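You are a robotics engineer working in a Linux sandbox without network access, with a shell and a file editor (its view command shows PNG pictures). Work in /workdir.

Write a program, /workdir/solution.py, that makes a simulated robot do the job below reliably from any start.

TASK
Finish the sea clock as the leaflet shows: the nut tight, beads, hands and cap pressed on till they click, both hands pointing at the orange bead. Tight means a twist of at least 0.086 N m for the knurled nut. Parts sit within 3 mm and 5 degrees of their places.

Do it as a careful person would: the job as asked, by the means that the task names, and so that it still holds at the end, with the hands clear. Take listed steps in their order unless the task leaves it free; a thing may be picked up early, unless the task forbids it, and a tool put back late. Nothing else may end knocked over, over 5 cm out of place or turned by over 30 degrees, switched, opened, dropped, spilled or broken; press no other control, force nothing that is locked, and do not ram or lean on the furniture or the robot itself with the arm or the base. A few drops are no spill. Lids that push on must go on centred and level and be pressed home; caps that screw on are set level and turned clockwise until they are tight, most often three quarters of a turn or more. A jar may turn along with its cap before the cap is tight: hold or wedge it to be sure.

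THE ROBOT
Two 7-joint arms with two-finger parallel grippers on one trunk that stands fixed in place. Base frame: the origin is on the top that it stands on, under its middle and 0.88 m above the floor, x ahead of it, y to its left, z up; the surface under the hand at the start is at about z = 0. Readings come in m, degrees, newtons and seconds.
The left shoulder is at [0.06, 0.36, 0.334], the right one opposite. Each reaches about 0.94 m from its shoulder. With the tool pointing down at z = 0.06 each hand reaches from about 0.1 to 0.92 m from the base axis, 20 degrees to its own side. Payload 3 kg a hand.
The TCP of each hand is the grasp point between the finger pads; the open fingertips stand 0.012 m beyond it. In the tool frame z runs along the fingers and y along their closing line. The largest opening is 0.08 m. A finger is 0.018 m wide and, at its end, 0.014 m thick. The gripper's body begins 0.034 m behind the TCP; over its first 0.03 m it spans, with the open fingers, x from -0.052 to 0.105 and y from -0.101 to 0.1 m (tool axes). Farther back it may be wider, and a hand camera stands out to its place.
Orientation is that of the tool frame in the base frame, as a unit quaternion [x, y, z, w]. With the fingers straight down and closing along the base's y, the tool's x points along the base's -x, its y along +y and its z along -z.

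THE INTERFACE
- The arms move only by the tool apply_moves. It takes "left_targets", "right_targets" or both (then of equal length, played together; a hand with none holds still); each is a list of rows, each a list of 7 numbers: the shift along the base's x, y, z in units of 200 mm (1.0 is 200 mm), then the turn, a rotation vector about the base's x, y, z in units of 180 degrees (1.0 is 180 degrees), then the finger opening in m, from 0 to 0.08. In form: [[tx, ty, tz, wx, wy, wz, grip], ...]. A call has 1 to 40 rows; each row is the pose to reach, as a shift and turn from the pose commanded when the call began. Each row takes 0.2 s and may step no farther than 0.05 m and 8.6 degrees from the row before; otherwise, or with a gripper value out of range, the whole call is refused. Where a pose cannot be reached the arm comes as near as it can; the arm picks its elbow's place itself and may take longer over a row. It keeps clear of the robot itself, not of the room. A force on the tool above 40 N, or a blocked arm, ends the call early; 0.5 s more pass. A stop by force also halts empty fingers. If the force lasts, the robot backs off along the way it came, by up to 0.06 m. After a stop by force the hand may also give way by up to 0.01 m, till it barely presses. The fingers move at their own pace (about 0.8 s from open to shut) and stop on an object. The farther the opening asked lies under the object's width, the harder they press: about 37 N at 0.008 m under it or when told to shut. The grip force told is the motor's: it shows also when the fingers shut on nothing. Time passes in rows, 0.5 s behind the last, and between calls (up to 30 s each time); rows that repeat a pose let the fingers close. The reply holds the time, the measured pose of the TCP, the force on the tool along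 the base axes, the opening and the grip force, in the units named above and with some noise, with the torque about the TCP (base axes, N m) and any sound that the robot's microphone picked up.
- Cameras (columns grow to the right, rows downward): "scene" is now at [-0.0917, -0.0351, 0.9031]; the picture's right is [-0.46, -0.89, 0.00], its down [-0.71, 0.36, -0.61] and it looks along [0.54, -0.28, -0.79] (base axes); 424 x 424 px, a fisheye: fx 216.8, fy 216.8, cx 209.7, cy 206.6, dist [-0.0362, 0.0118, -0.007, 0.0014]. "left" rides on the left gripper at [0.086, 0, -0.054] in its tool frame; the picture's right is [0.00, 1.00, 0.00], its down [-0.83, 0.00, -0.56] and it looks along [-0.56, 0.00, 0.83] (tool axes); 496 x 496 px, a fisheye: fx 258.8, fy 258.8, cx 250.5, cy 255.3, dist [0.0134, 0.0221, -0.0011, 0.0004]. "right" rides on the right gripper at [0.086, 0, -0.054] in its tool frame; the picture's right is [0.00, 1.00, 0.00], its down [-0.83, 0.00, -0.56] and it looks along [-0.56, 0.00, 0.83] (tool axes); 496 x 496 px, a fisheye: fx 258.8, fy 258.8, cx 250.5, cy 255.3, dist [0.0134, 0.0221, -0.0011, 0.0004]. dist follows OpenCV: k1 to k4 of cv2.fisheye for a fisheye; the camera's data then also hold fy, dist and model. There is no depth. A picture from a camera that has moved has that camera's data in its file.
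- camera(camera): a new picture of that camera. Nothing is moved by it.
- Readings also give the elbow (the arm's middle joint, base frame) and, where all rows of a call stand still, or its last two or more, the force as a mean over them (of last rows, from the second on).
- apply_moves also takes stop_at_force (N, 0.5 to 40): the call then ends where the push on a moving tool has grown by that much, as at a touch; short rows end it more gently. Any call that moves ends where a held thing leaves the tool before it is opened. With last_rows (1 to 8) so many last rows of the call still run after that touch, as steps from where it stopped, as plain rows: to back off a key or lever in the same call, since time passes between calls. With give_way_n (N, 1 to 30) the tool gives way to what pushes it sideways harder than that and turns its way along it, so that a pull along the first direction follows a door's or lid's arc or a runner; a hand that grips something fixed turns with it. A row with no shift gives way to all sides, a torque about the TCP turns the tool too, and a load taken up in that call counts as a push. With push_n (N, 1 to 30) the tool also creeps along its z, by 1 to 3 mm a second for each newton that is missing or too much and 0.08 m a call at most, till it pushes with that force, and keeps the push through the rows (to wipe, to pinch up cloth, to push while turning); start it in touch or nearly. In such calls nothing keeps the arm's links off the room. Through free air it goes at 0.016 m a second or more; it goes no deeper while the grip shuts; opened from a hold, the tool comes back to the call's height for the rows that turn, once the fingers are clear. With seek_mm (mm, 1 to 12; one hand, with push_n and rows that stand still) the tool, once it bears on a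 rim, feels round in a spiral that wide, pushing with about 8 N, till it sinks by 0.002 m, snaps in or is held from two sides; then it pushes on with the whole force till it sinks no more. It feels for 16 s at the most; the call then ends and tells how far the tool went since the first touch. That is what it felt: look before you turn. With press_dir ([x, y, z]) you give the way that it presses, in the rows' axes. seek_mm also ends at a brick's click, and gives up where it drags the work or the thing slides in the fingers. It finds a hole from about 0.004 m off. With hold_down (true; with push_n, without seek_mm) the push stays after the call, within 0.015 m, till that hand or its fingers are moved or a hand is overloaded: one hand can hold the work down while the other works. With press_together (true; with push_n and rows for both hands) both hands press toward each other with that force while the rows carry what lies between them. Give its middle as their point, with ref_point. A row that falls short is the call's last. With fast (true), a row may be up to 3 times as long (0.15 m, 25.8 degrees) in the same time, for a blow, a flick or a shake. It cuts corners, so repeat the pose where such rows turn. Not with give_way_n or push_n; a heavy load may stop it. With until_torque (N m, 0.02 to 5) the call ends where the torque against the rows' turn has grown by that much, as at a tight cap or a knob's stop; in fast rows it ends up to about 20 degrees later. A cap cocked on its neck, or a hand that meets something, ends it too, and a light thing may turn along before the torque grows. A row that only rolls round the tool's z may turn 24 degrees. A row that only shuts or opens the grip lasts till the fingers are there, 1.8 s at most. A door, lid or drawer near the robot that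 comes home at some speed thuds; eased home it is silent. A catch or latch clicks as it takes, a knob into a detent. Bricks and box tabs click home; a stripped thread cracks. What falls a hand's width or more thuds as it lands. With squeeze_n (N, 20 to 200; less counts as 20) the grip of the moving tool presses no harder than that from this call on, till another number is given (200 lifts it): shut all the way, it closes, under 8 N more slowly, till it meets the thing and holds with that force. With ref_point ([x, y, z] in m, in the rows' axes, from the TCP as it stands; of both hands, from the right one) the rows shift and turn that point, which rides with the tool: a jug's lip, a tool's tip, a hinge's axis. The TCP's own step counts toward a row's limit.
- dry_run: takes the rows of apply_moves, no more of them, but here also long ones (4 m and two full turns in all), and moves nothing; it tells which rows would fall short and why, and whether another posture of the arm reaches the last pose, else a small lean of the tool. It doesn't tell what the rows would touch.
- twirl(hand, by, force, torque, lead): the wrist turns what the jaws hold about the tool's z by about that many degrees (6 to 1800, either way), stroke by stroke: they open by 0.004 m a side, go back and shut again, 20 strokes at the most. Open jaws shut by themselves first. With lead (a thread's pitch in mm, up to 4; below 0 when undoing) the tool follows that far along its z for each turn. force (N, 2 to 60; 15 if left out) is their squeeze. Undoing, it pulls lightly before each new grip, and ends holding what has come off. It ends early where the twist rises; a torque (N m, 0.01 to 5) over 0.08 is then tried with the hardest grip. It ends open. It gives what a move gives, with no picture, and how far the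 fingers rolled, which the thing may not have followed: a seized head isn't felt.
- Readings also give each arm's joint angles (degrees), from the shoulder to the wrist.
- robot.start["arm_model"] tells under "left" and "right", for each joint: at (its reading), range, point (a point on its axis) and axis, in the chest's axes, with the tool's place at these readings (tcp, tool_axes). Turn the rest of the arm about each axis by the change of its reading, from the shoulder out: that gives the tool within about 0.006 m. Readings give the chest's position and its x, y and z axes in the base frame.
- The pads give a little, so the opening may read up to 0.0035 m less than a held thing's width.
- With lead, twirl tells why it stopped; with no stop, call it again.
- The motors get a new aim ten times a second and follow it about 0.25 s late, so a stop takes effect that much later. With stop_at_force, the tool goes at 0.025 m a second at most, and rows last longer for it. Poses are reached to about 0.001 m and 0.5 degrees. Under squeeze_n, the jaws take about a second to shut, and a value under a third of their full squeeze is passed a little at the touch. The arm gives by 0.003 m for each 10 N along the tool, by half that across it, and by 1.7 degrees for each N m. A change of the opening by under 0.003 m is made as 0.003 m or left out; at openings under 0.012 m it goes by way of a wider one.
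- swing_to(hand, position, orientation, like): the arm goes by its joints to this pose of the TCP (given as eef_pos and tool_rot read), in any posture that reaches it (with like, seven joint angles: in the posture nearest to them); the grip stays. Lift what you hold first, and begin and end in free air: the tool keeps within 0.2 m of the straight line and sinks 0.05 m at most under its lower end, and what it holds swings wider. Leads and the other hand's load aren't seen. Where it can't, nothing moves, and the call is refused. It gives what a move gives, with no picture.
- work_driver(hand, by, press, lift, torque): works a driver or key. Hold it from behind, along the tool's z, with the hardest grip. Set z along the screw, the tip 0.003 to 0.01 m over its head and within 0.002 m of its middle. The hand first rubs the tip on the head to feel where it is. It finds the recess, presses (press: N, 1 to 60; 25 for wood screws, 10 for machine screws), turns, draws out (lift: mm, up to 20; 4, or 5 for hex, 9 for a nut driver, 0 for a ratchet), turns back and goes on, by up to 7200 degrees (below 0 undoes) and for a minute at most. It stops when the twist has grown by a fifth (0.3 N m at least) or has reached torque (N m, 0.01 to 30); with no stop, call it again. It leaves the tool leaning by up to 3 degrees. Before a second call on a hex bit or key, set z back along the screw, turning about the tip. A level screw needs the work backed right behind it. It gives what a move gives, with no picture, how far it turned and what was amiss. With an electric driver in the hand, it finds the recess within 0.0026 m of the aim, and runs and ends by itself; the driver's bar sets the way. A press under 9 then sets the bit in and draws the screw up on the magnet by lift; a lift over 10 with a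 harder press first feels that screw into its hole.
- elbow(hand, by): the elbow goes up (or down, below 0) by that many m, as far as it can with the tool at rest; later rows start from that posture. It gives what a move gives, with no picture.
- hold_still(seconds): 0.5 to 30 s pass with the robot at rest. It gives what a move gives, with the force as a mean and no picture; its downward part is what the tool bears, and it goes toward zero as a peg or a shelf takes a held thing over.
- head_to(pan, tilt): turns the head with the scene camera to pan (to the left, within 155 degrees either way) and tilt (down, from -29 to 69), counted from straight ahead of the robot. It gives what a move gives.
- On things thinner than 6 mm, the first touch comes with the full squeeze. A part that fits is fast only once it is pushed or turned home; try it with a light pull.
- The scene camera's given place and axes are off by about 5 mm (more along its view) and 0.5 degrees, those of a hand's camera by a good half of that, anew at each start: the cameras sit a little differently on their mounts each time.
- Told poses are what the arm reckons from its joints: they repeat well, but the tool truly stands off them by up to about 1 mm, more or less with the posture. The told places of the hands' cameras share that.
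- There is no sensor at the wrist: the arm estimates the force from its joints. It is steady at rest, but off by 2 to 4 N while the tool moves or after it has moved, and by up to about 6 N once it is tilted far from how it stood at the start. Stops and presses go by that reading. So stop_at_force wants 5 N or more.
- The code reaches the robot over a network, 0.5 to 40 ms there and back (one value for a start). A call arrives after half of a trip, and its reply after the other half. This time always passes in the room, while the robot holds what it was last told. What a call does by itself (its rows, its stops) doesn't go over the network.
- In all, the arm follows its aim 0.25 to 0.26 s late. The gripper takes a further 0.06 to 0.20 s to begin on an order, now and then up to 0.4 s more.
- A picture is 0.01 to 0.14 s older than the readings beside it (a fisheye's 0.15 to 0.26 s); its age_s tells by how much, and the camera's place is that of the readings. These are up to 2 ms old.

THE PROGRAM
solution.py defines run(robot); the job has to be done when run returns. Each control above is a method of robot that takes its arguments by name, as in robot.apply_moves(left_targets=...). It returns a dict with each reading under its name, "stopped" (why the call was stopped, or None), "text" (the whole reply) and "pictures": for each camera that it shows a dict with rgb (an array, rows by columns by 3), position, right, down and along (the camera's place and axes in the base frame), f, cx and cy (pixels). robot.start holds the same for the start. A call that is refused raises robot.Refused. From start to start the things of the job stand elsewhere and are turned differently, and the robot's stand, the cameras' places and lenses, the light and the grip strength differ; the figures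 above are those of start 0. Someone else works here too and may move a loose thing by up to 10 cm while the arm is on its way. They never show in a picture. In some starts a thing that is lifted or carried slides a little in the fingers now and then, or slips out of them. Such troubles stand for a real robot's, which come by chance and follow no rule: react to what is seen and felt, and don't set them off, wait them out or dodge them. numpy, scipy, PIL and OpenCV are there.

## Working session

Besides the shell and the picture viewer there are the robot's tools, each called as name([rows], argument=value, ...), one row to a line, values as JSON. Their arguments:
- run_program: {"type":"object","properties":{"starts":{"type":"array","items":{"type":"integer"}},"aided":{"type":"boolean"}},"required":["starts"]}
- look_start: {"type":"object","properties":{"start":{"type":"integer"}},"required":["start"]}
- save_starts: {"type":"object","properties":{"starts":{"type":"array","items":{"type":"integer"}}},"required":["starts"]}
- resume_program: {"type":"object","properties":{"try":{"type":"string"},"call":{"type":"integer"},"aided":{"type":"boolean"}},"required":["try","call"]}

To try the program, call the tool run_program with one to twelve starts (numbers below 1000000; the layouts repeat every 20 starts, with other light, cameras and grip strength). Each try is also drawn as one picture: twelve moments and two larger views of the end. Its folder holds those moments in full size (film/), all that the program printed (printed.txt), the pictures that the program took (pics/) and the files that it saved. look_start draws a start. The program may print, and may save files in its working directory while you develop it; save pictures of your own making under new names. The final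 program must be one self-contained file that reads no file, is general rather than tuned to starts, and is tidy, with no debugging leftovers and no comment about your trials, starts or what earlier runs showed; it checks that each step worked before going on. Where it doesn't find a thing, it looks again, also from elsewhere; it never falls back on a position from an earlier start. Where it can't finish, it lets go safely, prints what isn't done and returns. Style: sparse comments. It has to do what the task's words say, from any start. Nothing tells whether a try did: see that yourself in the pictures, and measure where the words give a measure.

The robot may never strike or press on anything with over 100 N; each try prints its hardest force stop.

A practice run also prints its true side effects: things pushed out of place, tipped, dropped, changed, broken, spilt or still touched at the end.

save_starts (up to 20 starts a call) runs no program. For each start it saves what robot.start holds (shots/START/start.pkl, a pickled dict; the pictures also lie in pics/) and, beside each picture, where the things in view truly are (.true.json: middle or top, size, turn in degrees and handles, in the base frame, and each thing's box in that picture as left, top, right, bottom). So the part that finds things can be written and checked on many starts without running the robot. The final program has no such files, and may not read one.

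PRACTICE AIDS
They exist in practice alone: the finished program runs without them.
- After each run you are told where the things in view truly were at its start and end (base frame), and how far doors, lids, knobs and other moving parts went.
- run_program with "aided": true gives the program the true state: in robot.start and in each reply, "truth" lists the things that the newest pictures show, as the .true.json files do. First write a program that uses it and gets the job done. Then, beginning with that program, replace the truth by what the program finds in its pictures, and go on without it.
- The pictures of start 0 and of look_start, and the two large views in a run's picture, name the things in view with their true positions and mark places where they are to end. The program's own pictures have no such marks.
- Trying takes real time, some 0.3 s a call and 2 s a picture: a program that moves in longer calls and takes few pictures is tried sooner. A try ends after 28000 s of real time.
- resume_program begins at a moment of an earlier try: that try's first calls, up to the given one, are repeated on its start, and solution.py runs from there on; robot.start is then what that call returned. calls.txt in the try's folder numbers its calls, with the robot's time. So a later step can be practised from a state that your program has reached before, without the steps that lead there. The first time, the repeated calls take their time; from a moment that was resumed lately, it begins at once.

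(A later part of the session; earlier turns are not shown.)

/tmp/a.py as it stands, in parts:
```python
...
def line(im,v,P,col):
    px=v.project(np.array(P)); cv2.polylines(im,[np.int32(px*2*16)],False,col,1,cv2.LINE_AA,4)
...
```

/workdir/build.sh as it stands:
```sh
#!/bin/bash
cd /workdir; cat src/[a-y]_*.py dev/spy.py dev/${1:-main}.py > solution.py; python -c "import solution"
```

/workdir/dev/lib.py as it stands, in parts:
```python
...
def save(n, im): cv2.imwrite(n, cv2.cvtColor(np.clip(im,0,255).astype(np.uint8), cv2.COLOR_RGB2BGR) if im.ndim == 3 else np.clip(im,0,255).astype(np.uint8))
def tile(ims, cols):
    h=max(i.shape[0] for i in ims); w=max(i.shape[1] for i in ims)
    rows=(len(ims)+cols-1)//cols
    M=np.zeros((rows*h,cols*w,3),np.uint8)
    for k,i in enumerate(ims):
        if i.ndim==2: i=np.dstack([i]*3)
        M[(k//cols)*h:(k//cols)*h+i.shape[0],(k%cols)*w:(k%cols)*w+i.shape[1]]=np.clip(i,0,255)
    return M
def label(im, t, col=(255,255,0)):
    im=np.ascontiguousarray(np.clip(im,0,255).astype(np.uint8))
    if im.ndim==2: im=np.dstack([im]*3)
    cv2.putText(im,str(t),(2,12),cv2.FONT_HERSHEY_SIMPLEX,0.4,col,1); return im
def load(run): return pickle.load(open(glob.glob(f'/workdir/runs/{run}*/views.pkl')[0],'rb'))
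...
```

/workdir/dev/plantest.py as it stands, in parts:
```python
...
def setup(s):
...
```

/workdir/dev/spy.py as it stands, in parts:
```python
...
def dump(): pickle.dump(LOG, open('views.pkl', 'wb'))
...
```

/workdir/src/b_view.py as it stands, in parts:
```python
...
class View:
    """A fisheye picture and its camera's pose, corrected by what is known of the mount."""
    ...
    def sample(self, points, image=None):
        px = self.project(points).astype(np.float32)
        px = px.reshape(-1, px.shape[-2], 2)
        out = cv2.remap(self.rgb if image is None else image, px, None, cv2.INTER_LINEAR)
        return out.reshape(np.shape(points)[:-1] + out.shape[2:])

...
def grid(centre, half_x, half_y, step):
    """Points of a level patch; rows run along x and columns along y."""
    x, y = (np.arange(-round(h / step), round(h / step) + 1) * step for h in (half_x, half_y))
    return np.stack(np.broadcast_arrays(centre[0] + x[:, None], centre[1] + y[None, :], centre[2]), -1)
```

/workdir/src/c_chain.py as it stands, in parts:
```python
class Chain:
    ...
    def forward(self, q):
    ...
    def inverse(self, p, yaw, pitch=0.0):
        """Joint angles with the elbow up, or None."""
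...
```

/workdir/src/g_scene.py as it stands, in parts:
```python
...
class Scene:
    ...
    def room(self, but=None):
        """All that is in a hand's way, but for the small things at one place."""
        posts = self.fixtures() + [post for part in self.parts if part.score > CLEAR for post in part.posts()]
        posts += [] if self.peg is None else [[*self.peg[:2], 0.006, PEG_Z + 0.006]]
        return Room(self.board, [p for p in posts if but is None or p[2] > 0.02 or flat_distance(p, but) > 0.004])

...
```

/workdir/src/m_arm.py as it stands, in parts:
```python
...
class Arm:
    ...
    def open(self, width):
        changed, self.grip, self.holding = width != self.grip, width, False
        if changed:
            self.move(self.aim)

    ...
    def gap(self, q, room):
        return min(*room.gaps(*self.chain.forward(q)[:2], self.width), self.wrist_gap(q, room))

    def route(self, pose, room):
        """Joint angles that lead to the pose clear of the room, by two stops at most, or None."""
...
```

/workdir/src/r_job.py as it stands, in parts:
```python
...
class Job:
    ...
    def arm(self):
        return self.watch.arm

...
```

```bash
cd /workdir && python - <<'E'
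import pickle, json, numpy as np
np.set_printoptions(suppress=True, precision=3, linewidth=200)
s=pickle.load(open('shots/9/start.pkl','rb'))
for h in ('left',):
    m=s['arm_model'][h]
    for k,v in m.items(): print(k, np.array(v))
for t in json.load(open('shots/9/pics/000_scene.true.json'))['things']:
    print({k:v for k,v in t.items() if k not in ('box',)})
E
tail -30 runs/037_start9/log.txt | cut -c1-260; cat dev/plantest.py
```

```text
at [ 19.06 -34.98  -3.06 147.42  -1.96  67.58  17.31]
range [[-164.  164.]
 [ -99.   99.]
 [-164.  164.]
 [   6.  174.]
 [-164.  164.]
 [ -33.  179.]
 [-209.  119.]]
point [[ 0.06   0.36   0.   ]
 [ 0.06   0.36   0.   ]
 [-0.111  0.419  0.259]
 [-0.046  0.401  0.306]
 [ 0.324  0.289  0.236]
 [ 0.324  0.289  0.236]
 [ 0.408  0.263  0.129]]
axis [[ 0.     0.    -1.   ]
 [ 0.327  0.945  0.   ]
 [ 0.542 -0.187 -0.819]
 [ 0.285  0.958 -0.031]
 [-0.882  0.275  0.382]
 [ 0.297  0.955  0.001]
 [ 0.001 -0.001  1.   ]]
slides [False False False False False False False]
tcp [0.408 0.263 0.029]
tool_axes [[-1.    -0.     0.001]
 [-0.     1.     0.001]
 [-0.001  0.001 -1.   ]]
{'name': 'clock face', 'centre': [0.271, -0.042, 0.041], 'size': [0.164, 0.164, 0.064], 'yaw': -179.0, 'tilt': 0, 'foot_top_z': [0.009, 0.073]}
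{'name': 'washer', 'centre': [0.353, 0.075, 0.019], 'size': [0.023, 0.023, 0.003], 'yaw': -90.0, 'tilt': 0, 'foot_top_z': [0.017, 0.02]}
{'name': 'knurled nut', 'centre': [0.281, 0.076, 0.014], 'size': [0.024, 0.024, 0.009], 'yaw': 22.0, 'tilt': 0, 'foot_top_z': [0.009, 0.018]}
{'name': 'short hand', 'centre': [0.263, -0.187, 0.014], 'size': [0.016, 0.054, 0.01], 'yaw': -117.0, 'tilt': 0, 'foot_top_z': [0.009, 0.019]}
{'name': 'long hand', 'centre': [0.328, -0.245, 0.014], 'size': [0.016, 0.078, 0.01], 'yaw': -90.0, 'tilt': 0, 'foot_top_z': [0.009, 0.019]}
{'name': 'spindle cap', 'centre': [0.21, -0.299, 0.015], 'size': [0.013, 0.013, 0.012], 'yaw': 30.0, 'tilt': 0, 'foot_top_z': [0.009, 0.021]}
{'name': 'orange hour bead', 'centre': [0.325, 0.221, 0.015], 'size': [0.015, 0.015, 0.012], 'yaw': 9.0, 'tilt': 0, 'foot_top_z': [0.009, 0.021]}
{'name': 'white hour bead', 'centre': [0.353, 0.137, 0.015], 'size': [0.015, 0.015, 0.012], 'yaw': -90.0, 'tilt': 0, 'foot_top_z': [0.009, 0.021]}
{'name': 'white hour bead', 'centre': [0.209, 0.195, 0.015], 'size': [0.015, 0.015, 0.012], 'yaw': -111.0, 'tilt': 0, 'foot_top_z': [0.009, 0.021]}
{'name': 'white hour bead', 'centre': [0.255, 0.115, 0.015], 'size': [0.015, 0.015, 0.012], 'yaw': 18.0, 'tilt': 0, 'foot_top_z': [0.009, 0.021]}
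{'name': 'resin stirrer head', 'centre': [0.396, 0.4, 0.299], 'handles': [[0.353, 0.4, 0.357]], 'moves': 'slides', 'axis': [0.0, 0.0, -1.0], 'now': 0.0, 'shut_open': [0.0, 0.11]}
{'name': 'sea clock leaflet', 'centre': [0.505, -0.12, 0.133], 'size': [0.42, 0.193, 0.265], 'yaw': -90.0, 'tilt': 0, 'foot_top_z': [0.0, 0.265]}
{'name': 'resin stirrer paddle', 'centre': [0.348, 0.4, 0.184], 'moves': 'turns', 'axis': [0.0, 0.0, 1.0], 'pivot': [0.348, 0.4, 0.2], 'now': 0.0, 'shut_open': [0.0, 360.0]}
{'name': 'resin stirrer plug', 'centre': [0.673, 0.3, 0.24], 'size': [0.036, 0.04, 0.043], 'yaw': -90.0, 'tilt': 90, 'foot_top_z': [0.22, 0.26]}
{'name': 'paint shaker plug', 'centre': [0.673, 0.1, 0.24], 'size': [0.036, 0.04, 0.043], 'yaw': -90.0, 'tilt': 90, 'foot_top_z': [0.22, 0.26]}
{'name': 'paint shaker rubber cup', 'centre': [0.453, 0.18, 0.082], 'moves': 'slides', 'axis': [0.0, 0.0, -1.0], 'now': -0.0, 'shut_open': [0.0, 0.004]}
   #68 camera l 27 cap0 top
TRUE {'name': 'spindle cap', 'centre': [0.21, -0.299, 0.015], 'size': [0.013, 0.013, 0.012], 'yaw': 30.0, 'tilt': 0, 'foot_top_z': [0.009, 0.021]}
   #69 swing l t83/101 [269.4, -258.7, 114.7] yaw -269.8 pitch -0.1 F [-1.2, 0.6, -2.2] Tz 0.03 w 80.0  
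   #70 camera l 28 cap0 obl
   #71 swing l t87/104 [286.0, -248.4, 114.8] yaw -179.7 pitch 0.1 F [-0.2, 0.9, -1.9] Tz -0.02 w 80.0  
   #72 swing l t89/106 [302.3, -238.2, 114.4] yaw -90.2 pitch -0.1 F [-0.9, 0.7, -1.1] Tz 0.12 w 80.0  
   #73 swing l t92/108 [318.3, -227.2, 115.0] yaw -0.1 pitch -0.1 F [-0.8, 0.0, -1.7] Tz 0.06 w 80.0  
   #74 camera l 29 cap0 obl
   #75 swing l t94/110 [231.3, -287.6, 115.0] yaw -0.0 pitch 19.9 F [-1.2, 0.8, -2.3] Tz 0.08 w 80.0  
   #76 camera l 30 cap0 obl
PICK left cap 0.30 [210.0, -299.0, 15.0] T0 [ 210.  -299.    25.9] (175.0, -29) END [277.4 162.8  24.8] (-135, 45)
   #77 apply l t96/113 [232.4, -288.2, 115.2] yaw 0.1 pitch 19.9 F [-0.7, 0.4, -2.2] Tz 0.07 w 24.4  
   #78 swing l t98/115 [305.7, -259.7, 160.1] yaw 0.2 pitch 0.1 F [-2.3, -0.4, -2.1] Tz 0.12 w 24.4  
   #79 swing l t101/117 [263.2, -277.6, 132.3] yaw -91.3 pitch 1.6 F [-0.7, 0.6, -2.0] Tz 0.12 w 24.4  
   #80 swing l t104/119 [209.9, -298.6, 114.4] yaw -185.0 pitch -28.7 F [-1.2, 0.2, -3.2] Tz 0.02 w 24.4  
   #82 apply l t105/120 [210.1, -299.3, 61.9] yaw -185.1 pitch -29.0 F [-1.2, 0.9, -2.7] Tz 0.17 w 24.4  
   #83 camera l 31 cap0 near
NEAR 0.15 [ 0.8 -0.1 -0. ] [0. 0. 0.]
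   #84 apply l t106/122 [209.7, -299.0, 42.8] yaw -185.0 pitch -29.0 F [0.7, 0.5, -3.1] Tz 0.04 w 24.4  
   #85 apply l t108/123 [209.9, -299.0, 25.9] yaw -185.1 pitch -29.0 F [-0.3, 0.2, -2.3] Tz 0.19 w 24.4 {'stop_at_force': 7} 
   #86 apply l t109/124 [209.9, -299.1, 26.0] yaw -185.1 pitch -29.0 F [-0.5, 0.0, -1.9] Tz 0.2 w 12.2 {'squeeze_n': 60} 
   #87 apply l t111/127 [210.0, -298.6, 115.2] yaw -185.1 pitch -29.0 F [-0.6, -0.8, -3.8] Tz -0.08 w 12.2  
   #88 camera l 32 cap0 held
   #89 swing l t114/131 [283.8, -58.8, 110.9] yaw -149.7 pitch 14.2 F [-1.1, 0.1, -3.6] Tz -0.03 w 12.2  
   #90 swing l t116/134 [277.2, 162.9, 115.1] yaw -135.1 pitch 44.9 F [-1.2, 1.6, -2.3] Tz -0.08 w 12.2  
   #92 apply l t117/135 [277.5, 163.0, 40.6] yaw -135.2 pitch 44.9 F [-0.3, 1.4, -1.1] Tz -0.08 w 12.2  
   #93 apply l t119/138 [277.6, 162.6, 25.1] yaw -135.2 pitch 44.9 F [-0.4, 2.3, -0.8] Tz -0.07 w 12.2 {'stop_at_force': 6} 
   #94 apply l t120/139 [277.6, 162.6, 25.1] yaw -135.2 pitch 44.9 F [-0.2, 2.3, -0.7] Tz -0.06 w 25.2  
   #95 apply l t122/141 [276.9, 163.2, 114.4] yaw -135.2 pitch 44.9 F [0.2, 1.1, -2.9] Tz -0.08 w 25.2  
   #96 swing l t126/143 [306.5, 144.0, 293.0] yaw -15.7 pitch 0.1 F [-0.4, 0.7, -2.4] Tz 0.04 w 25.2  ['the left forearm leant on something, up to 37 N', 'hardest press of base, trunk or arm so far: 37 N', 'stopped (left hand): the arm was blocked (forearm on 
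import sys; sys.path.insert(0,'/workdir/dev')
from lib import *
class Dummy:
    def __init__(s,start): s.start=start
def setup(s):
    import json
    start=pickle.load(open(f'/workdir/shots/{s}/start.pkl','rb')); T=start_truth(s)
    allt={t['name']:t for cam in ('scene','left','right') for t in json.load(open(f'/workdir/shots/{s}/pics/000_{cam}.true.json'))['things']}
    c=allt['clock face']; w=[t for t in T if t['name']=='washer'][0]
    yaw=w['yaw']+90; board=Board(np.array(w['centre'])-turn(UP,yaw)@[0.069,0.135,0],yaw)
    W=Watch(Dummy(start)); W.scene=sc=Scene(board,Clock(at_height(c['centre'],FACE_Z),c['yaw']+90))
    for t in T:
        k=KIND[t['name']]; p=hub(t); g=PEG_Z if k is WASHER else float(sc.ground(p))
        if g==0 and p[2]>0.012: g=BOARD_Z
        sc.parts.append(Part(k,1,at_height(p,g+k.height/2),UP,heading(t['yaw']+90) if k.blade else None))
    return W,sc
if __name__=='__main__':
  for s in map(int,sys.argv[1:]) if sys.argv[1:] else range(20):
    W,sc=setup(s); P=Planner(W); out=[]; t0=time.time()
    for seat in SEATS:
        c=[p for p in sc.parts if p.kind is seat.kind]
        if not c: out.append('(no %s)'%seat.kind.name); sc.to_do.pop(0); continue
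        part=c[0]; o=seat.kind.name[:2]+':'; sc.parts.remove(part)
        try:
            for k in range(4):
                sc.parts.append(part); plan=P.to_seat(part,seat); direct=plan is not None
                plan=plan or P.to_board(part,seat); sc.parts.remove(part); W.arm=plan.arm; g=plan.grasp
                o+='%s%d%s'%(plan.arm.hand[0],g.pose.pitch,'' if direct else '/%d>'%plan.end.pitch)
                if direct: break
                Q=g.turned(*plan.end[1:]); cc=plan.end.p+Q@(part.centre-g.pose.p)
                part=Part(part.kind,1,at_height(cc,BOARD_Z+part.kind.height/2),UP,None if part.blade is None else unit(at_height(Q@part.blade,0)))
            else: o+='LOOP'
        except Failed as e:
            o+='FAIL(%s %s)'%(str(e)[:14],np.round(sc.board.local(part.centre)*1000).astype(int).tolist()); sc.parts=[p for p in sc.parts if p is not part]
        out.append(o); sc.to_do.pop(0)
    print(s,np.round(sc.board.centre[:2]*1000),round(sc.board.yaw),' '.join(out),'%.0fs'%(time.time()-t0),flush=True)
```

View /workdir/runs/037_start9/film.png

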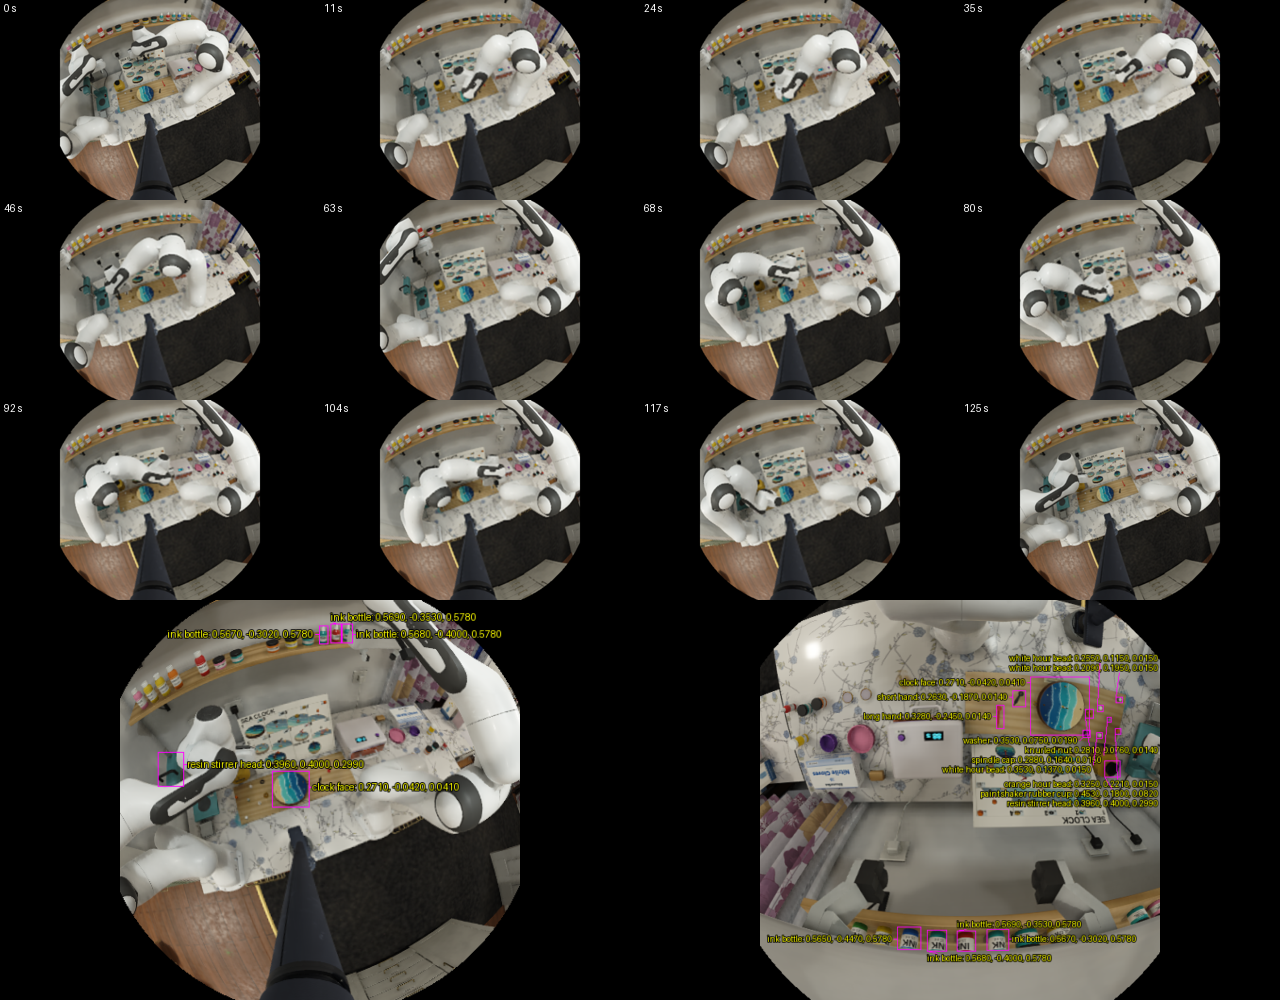

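```bash
cd /workdir && tail -3 runs/037_start9/log.txt | cut -c1-900; tail -12 runs/037_start9/printed.txt | cut -c1-400; tail -5 runs/037_start9/calls.txt | cut -c1-400; ls runs/037_start9
```

```text
   #94 apply l t120/139 [277.6, 162.6, 25.1] yaw -135.2 pitch 44.9 F [-0.2, 2.3, -0.7] Tz -0.06 w 25.2  
   #95 apply l t122/141 [276.9, 163.2, 114.4] yaw -135.2 pitch 44.9 F [0.2, 1.1, -2.9] Tz -0.08 w 25.2  
   #96 swing l t126/143 [306.5, 144.0, 293.0] yaw -15.7 pitch 0.1 F [-0.4, 0.7, -2.4] Tz 0.04 w 25.2  ['the left forearm leant on something, up to 37 N', 'hardest press of base, trunk or arm so far: 37 N', 'stopped (left hand): the arm was blocked (forearm on something outside); the commanded pose is now the measure']
  File "<frozen runpy>", line 88, in _run_code
  File "solution.py", line 1559, in run
    TAG[0] = f'{kind.name}{k} top'; W.glance(p); arm = W.arm
                                    ~~~~~~~~^^^
  File "solution.py", line 1162, in glance
    self.use(arm)
    ~~~~~~~~^^^^^
  File "solution.py", line 1127, in use
    raise Failed(f'the {self.arm.hand} arm cannot make way')
<run_path>.Failed: the left arm cannot make way
92 116.8 s apply_moves
93 119.0 s apply_moves
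94 119.9 s apply_moves
95 122.4 s apply_moves
96 125.5 s swing_to
calls.txt
film
film.png
log.txt
pics
printed.txt
solution.py
views.pkl
```

```bash
cd /workdir && cat > /tmp/t1.py <<'E'
import sys; sys.path.insert(0,'/workdir/dev')
from plantest import *
W,sc=setup(9); arm=W.arms[1]; ch=arm.chain
q0=ch.inverse(np.array([.277,.163,.115]),-135,45); print(q0)
tcp,R,pts,ax=ch.forward(q0); print(pts)
arm.q=q0; arm.aim=arm.pos=tcp; arm.aim_R=R; arm.width=0.025
st=arm.route(arm.rest,sc.room()); print(st)
for a,b in pairwise([q0]+st):
    for q in np.linspace(a,b,9):
        tcp,R,pts,ax=ch.forward(q); print(np.round(q),np.round(tcp*1000),'elbow',np.round(pts[3]*1000),'wrist',np.round(pts[5]*1000), round(arm.gap(q,sc.room()),3))
print(sc.board.centre)
E
python /tmp/t1.py; ls runs/037_start9/film
```

```text
[ 61.3462  -3.2221  -0.102  164.0291 -58.3075  52.9293 -23.2884]
[[0.06   0.3601 0.3339]
 [0.06   0.3601 0.3339]
 [0.0515 0.3757 0.6495]
 [0.0911 0.3035 0.6541]
 [0.1893 0.1244 0.3185]
 [0.1893 0.1244 0.3185]
 [0.227  0.113  0.1857]]
[array([ 42.0449, -40.2869,  -0.0004, 155.8522,   0.0014,  64.4212,  42.0469]), array([ -0.0052, -47.0556,  -0.0009, 115.5788,   0.004 , 111.4631,  -0.0023])]
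[ 61.  -3.  -0. 164. -58.  53. -23.] [277. 163. 115.] elbow [ 91. 303. 654.] wrist [189. 124. 318.] 0.052
[ 59.  -8.  -0. 163. -51.  54. -15.] [287. 160. 139.] elbow [ 80. 327. 658.] wrist [202. 125. 344.] 0.075
[ 57. -12.  -0. 162. -44.  56.  -7.] [295. 158. 164.] elbow [ 67. 350. 660.] wrist [214. 128. 371.] 0.085
[ 54. -17.  -0. 161. -36.  57.   1.] [301. 156. 189.] elbow [ 52. 372. 660.] wrist [224. 134. 399.] 0.088
[ 52. -22.  -0. 160. -29.  59.   9.] [305. 154. 214.] elbow [ 35. 392. 658.] wrist [232. 143. 427.] 0.1
[ 49. -26.  -0. 159. -22.  60.  18.] [307. 151. 241.] elbow [ 17. 411. 654.] wrist [238. 154. 455.] 0.104
[ 47. -31.  -0. 158. -15.  62.  26.] [307. 148. 269.] elbow [ -3. 427. 647.] wrist [241. 167. 483.] 0.095
[ 44. -36.  -0. 157.  -7.  63.  34.] [306. 144. 298.] elbow [-24. 442. 639.] wrist [241. 182. 510.] 0.073
[ 42. -40.  -0. 156.   0.  64.  42.] [304. 140. 330.] elbow [-45. 455. 628.] wrist [239. 199. 537.] 0.082
[ 42. -40.  -0. 156.   0.  64.  42.] [304. 140. 330.] elbow [-45. 455. 628.] wrist [239. 199. 537.] 0.082
[ 37. -41.  -0. 151.   0.  70.  37.] [326. 161. 368.] elbow [-57. 447. 626.] wrist [255. 214. 575.] 0.086
[ 32. -42.  -0. 146.   0.  76.  32.] [342. 187. 405.] elbow [-68. 439. 624.] wrist [267. 233. 612.] 0.06
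[ 26. -43.  -0. 141.   0.  82.  26.] [352. 216. 444.] elbow [-78. 428. 622.] wrist [273. 255. 651.] 0.078
[ 21. -44.  -0. 136.   0.  88.  21.] [355. 247. 481.] elbow [-88. 417. 619.] wrist [273. 278. 688.] 0.077
[ 16. -45.  -0. 131.   0.  94.  16.] [351. 278. 518.] elbow [-97. 404. 617.] wrist [267. 302. 725.] 0.081
[ 11. -45.  -0. 126.   0. 100.  11.] [341. 308. 554.] elbow [-104.  391.  615.] wrist [254. 324. 761.] 0.091
[  5. -46.  -0. 121.   0. 106.   5.] [324. 336. 588.] elbow [-110.  376.  612.] wrist [236. 344. 795.] 0.108
[ -0. -47.  -0. 116.   0. 111.  -0.] [300. 360. 620.] elbow [-115.  360.  610.] wrist [212. 360. 827.] 0.132
[ 0.284 -0.06   0.   ]
00_0s.png
01_11s.png
02_24s.png
03_35s.png
04_46s.png
05_63s.png
06_68s.png
07_80s.png
08_92s.png
09_104s.png
10_117s.png
11_125s.png
```

```bash
cd /workdir && python - <<'E'
import cv2,numpy as np
a=[cv2.resize(cv2.imread('runs/037_start9/film/'+f),None,fx=1.6,fy=1.6,interpolation=cv2.INTER_CUBIC) for f in ('10_117s.png','11_125s.png')]
print(a[0].shape); cv2.imwrite('/tmp/a.png',np.hstack(a))
E
```

```text
(640, 1024, 3)
```

View /tmp/a.png

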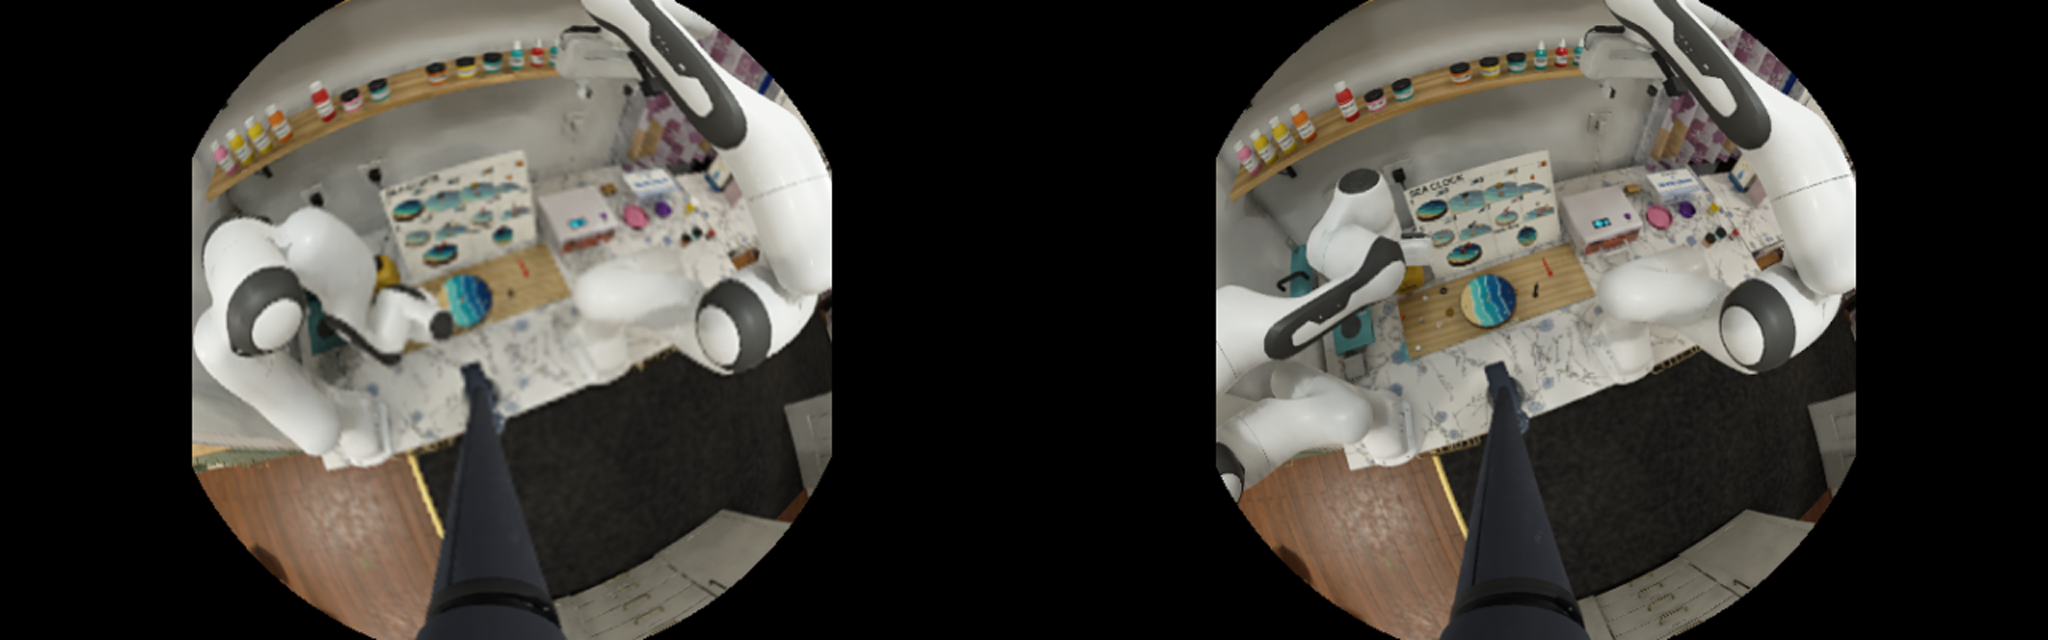

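```bash
cd /workdir && cat > dev/ex24.py <<'E'
def run(robot):
    import pickle
    out = []
    for pan, tilt in ((90, 20), (60, 30), (130, 25), (-90, 20), (-130, 25), (90, 60)):
        robot.head_to(pan=pan, tilt=tilt)
        time.sleep(0.5)
        r = robot.camera(camera='scene'); out.append(r['pictures']['scene'])
    pickle.dump(out, open('head.pkl', 'wb'))
E
./build.sh ex24
```

```text
(no output)
```

run_program(starts=[9], aided=true)

```text
start 9: the program ran to its end; ended at 17 s after 12 calls; force stops 0; side effects: none; picture: runs/038_start9/film.png
truly, at the start (base frame, m): clock face middle [0.271, -0.042, 0.041], turned -179.0 degrees; washer middle [0.353, 0.075, 0.019], turned -90.0 degrees; knurled nut middle [0.281, 0.076, 0.014], turned 22.0 degrees; short hand middle [0.263, -0.187, 0.014], turned -117.0 degrees; long hand middle [0.328, -0.245, 0.014], turned -90.0 degrees; spindle cap middle [0.21, -0.299, 0.015], turned 30.0 degrees; orange hour bead middle [0.325, 0.221, 0.015], turned 9.0 degrees; white hour bead middle [0.353, 0.137, 0.015], turned -90.0 degrees; white hour bead middle [0.209, 0.195, 0.015], turned -111.0 degrees; white hour bead middle [0.255, 0.115, 0.015], turned 18.0 degrees; resin stirrer head middle [0.396, 0.4, 0.299], slid to 0.0 (shut 0.0, open 0.11); sea clock leaflet middle [0.505, -0.12, 0.133], turned -90.0 degrees; resin stirrer paddle middle [0.348, 0.4, 0.184], turned to 0.0 degrees (shut 0.0, open 360.0); resin stirrer plug middle [0.673, 0.3, 0.24], turned -90.0 degrees; paint shaker plug middle [0.673, 0.1, 0.24], turned -90.0 degrees; paint shaker rubber cup middle [0.453, 0.18, 0.082], slid to -0.0 (shut 0.0, open 0.004)
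truly, at the end (base frame, m): clock face middle [0.271, -0.042, 0.041], turned -179.0 degrees; washer middle [0.353, 0.075, 0.019], turned -90.0 degrees; knurled nut middle [0.281, 0.076, 0.014], turned 22.0 degrees; short hand middle [0.263, -0.187, 0.014], turned -117.0 degrees; long hand middle [0.328, -0.245, 0.014], turned -90.0 degrees; spindle cap middle [0.21, -0.299, 0.015], turned 30.0 degrees; orange hour bead middle [0.325, 0.221, 0.015], turned 9.0 degrees; white hour bead middle [0.353, 0.137, 0.015], turned -90.0 degrees; white hour bead middle [0.209, 0.195, 0.015], turned -111.0 degrees; white hour bead middle [0.255, 0.115, 0.015], turned 18.0 degrees; resin stirrer head middle [0.396, 0.4, 0.299], slid to 0.0 (shut 0.0, open 0.11); sea clock leaflet middle [0.505, -0.12, 0.133], turned -90.0 degrees; resin stirrer paddle middle [0.348, 0.4, 0.184], turned to 0.0 degrees (shut 0.0, open 360.0); resin stirrer plug middle [0.673, 0.3, 0.24], turned -90.0 degrees; paint shaker plug middle [0.673, 0.1, 0.24], turned -90.0 degrees; paint shaker rubber cup middle [0.453, 0.18, 0.082], slid to -0.0 (shut 0.0, open 0.004)
truly, parts that move: resin stirrer head slides from 0 (shut) to 110 (open) mm: 0 at the start, 0 to 0 on the way, 0 at the end; resin stirrer paddle turns from 0 (shut) to 360 (open) degrees: 0 at the start, 0 to 0 on the way, 0 at the end; paint shaker rubber cup slides from 0 (shut) to 4 (open) mm: -0 at the start, -0 to -0 on the way, -0 at the end
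```

```bash
cd /workdir && python - <<'E'
import sys; sys.path.insert(0,'dev')
from lib import *
P=pickle.load(open('runs/038_start9/head.pkl','rb'))
save('/tmp/a.png',tile([cv2.resize(np.asarray(p['rgb']),None,fx=1.5,fy=1.5) for p in P],3))
for p in P: print(np.round(p['position'],3),np.round(p['along'],2))
E
```

```text
[-0.16   0.096  0.954] [ 0.    0.94 -0.34]
[-0.113  0.081  0.937] [ 0.43  0.75 -0.5 ]
[-0.221  0.073  0.945] [-0.58  0.69 -0.42]
[-0.16  -0.096  0.954] [ 0.   -0.94 -0.34]
[-0.221 -0.073  0.945] [-0.58 -0.69 -0.42]
[-0.16   0.068  0.893] [ 0.    0.5  -0.87]
```

View /tmp/a.png

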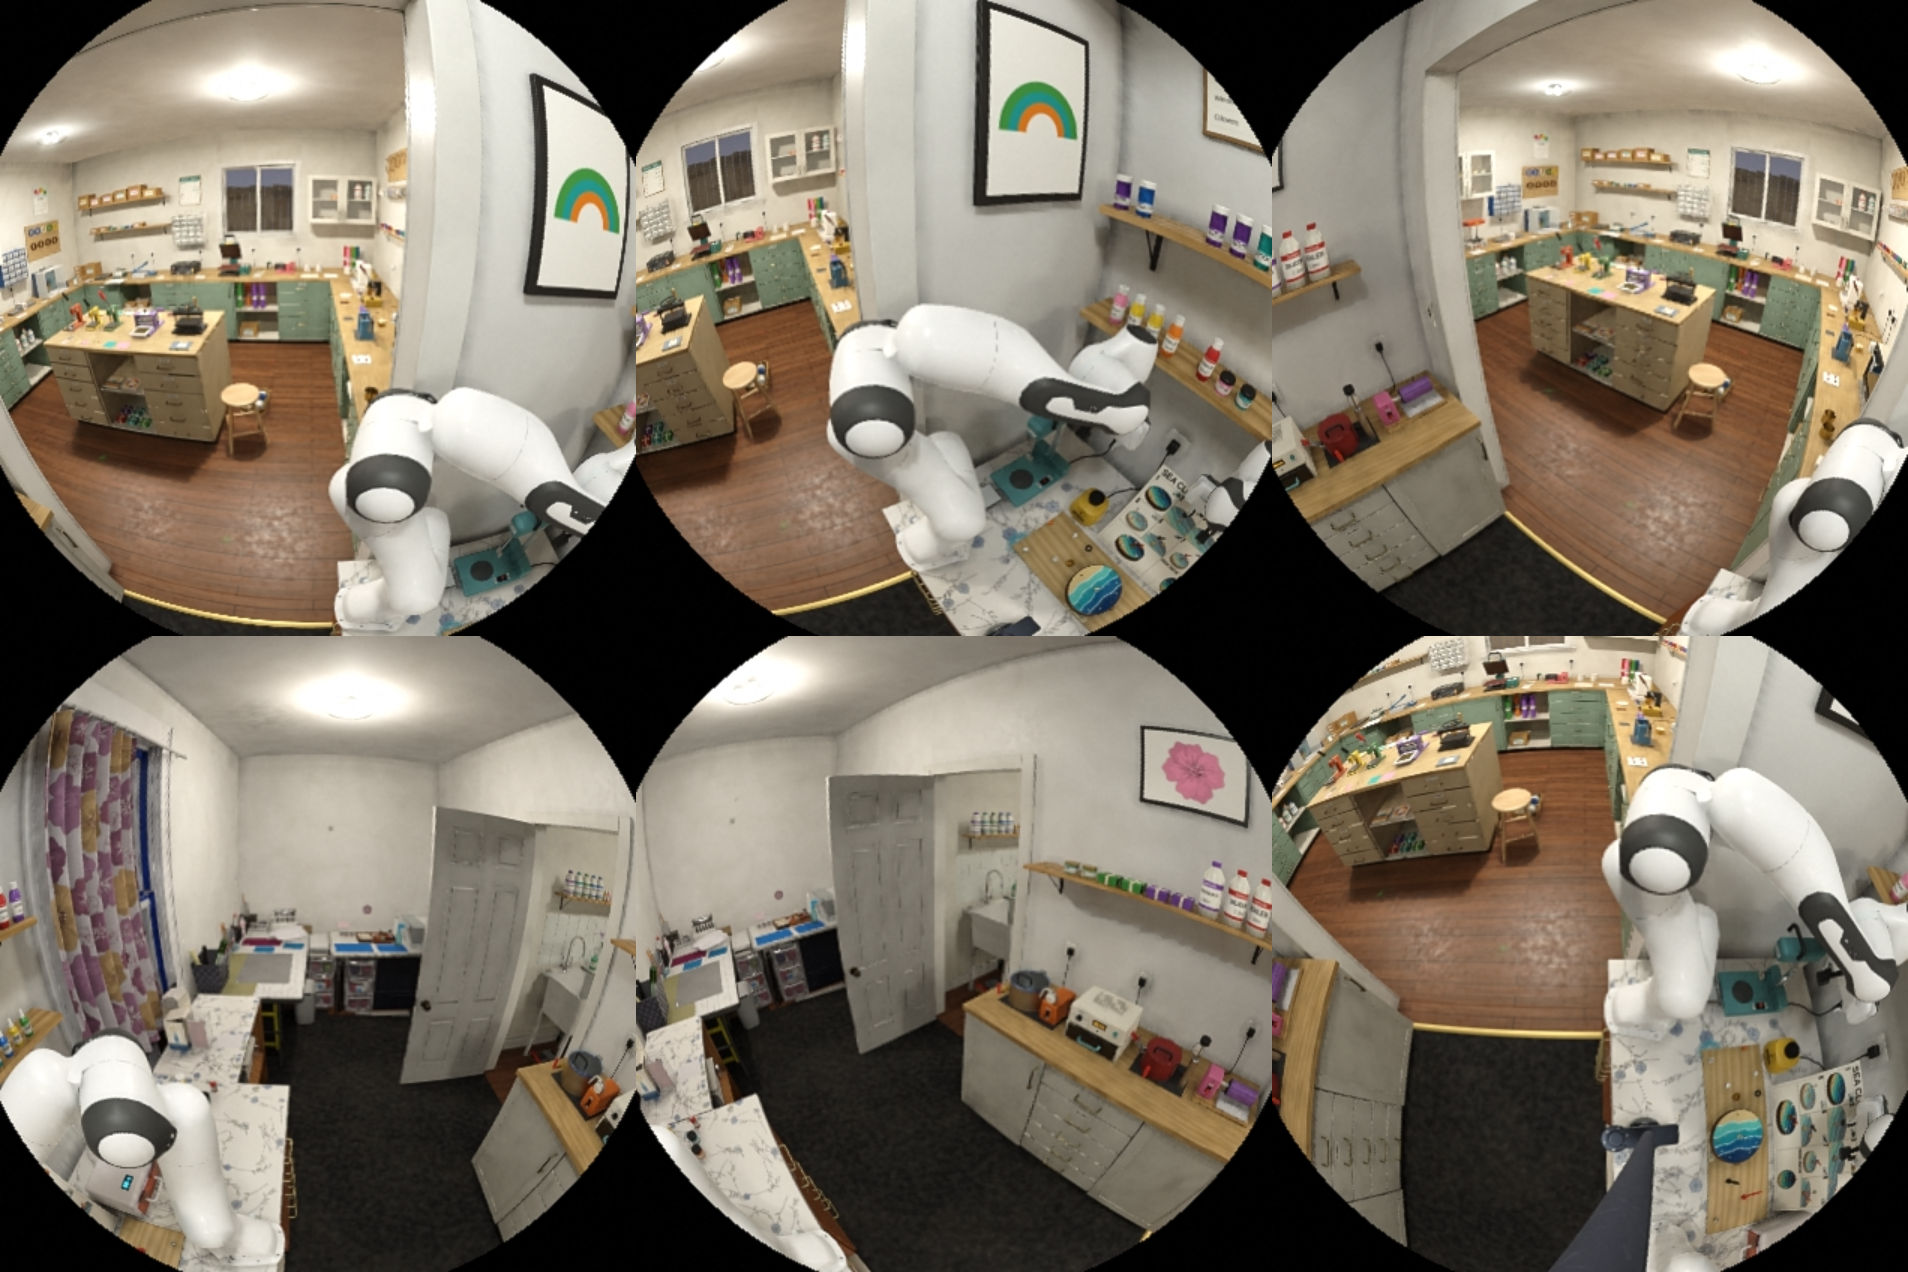

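```bash
cd /workdir && python - <<'E'
import sys; sys.path.insert(0,'dev')
from lib import *
P=pickle.load(open('runs/038_start9/head.pkl','rb'))
V=[View(p,np.zeros(7)) for p in P]
ims=[]
# plan view at z=0 from view 5 and 1; bearings strips at z=1.2
for k in (5,1):
    g=grid([0.3,0.45,0],0.45,0.25,0.001)[::-1,::-1]
    im=np.ascontiguousarray(V[k].sample(g)).astype(np.uint8)
    for y in np.arange(0.3,0.7,0.05):
        j=int((0.7-y)/0.001); cv2.line(im,(j,0),(j,20),(255,0,0),1); cv2.putText(im,'%.2f'%y,(j-12,32),0,0.35,(255,0,0))
    for x in np.arange(-0.1,0.7,0.1):
        i=int((0.75-x)/0.001); cv2.line(im,(0,i),(20,i),(255,0,0),1); cv2.putText(im,'%.1f'%x,(22,i+4),0,0.35,(255,0,0))
    ims.append(im)
rows=[]
for y in (0.50,0.52,0.54,0.56):
  for k in (0,1,2):
    x=np.arange(-0.15,0.35,0.0008); z=np.arange(1.12,1.06,-0.0008)
    g=np.stack(np.broadcast_arrays(x[None,:],y,z[:,None]),-1)
    im=np.ascontiguousarray(V[k].sample(g)).astype(np.uint8)
    for xx in np.arange(-0.1,0.35,0.05):
        j=int((xx+0.15)/0.0008); cv2.line(im,(j,0),(j,8),(255,0,0),1); cv2.putText(im,'%.2f'%xx,(j-12,20),0,0.35,(255,0,0))
    rows.append(label(im,'y%.2f'%y))
ims.append(np.vstack(rows))
save('/tmp/a.png',tile(ims,3))
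E
```

```text
(no output)
```

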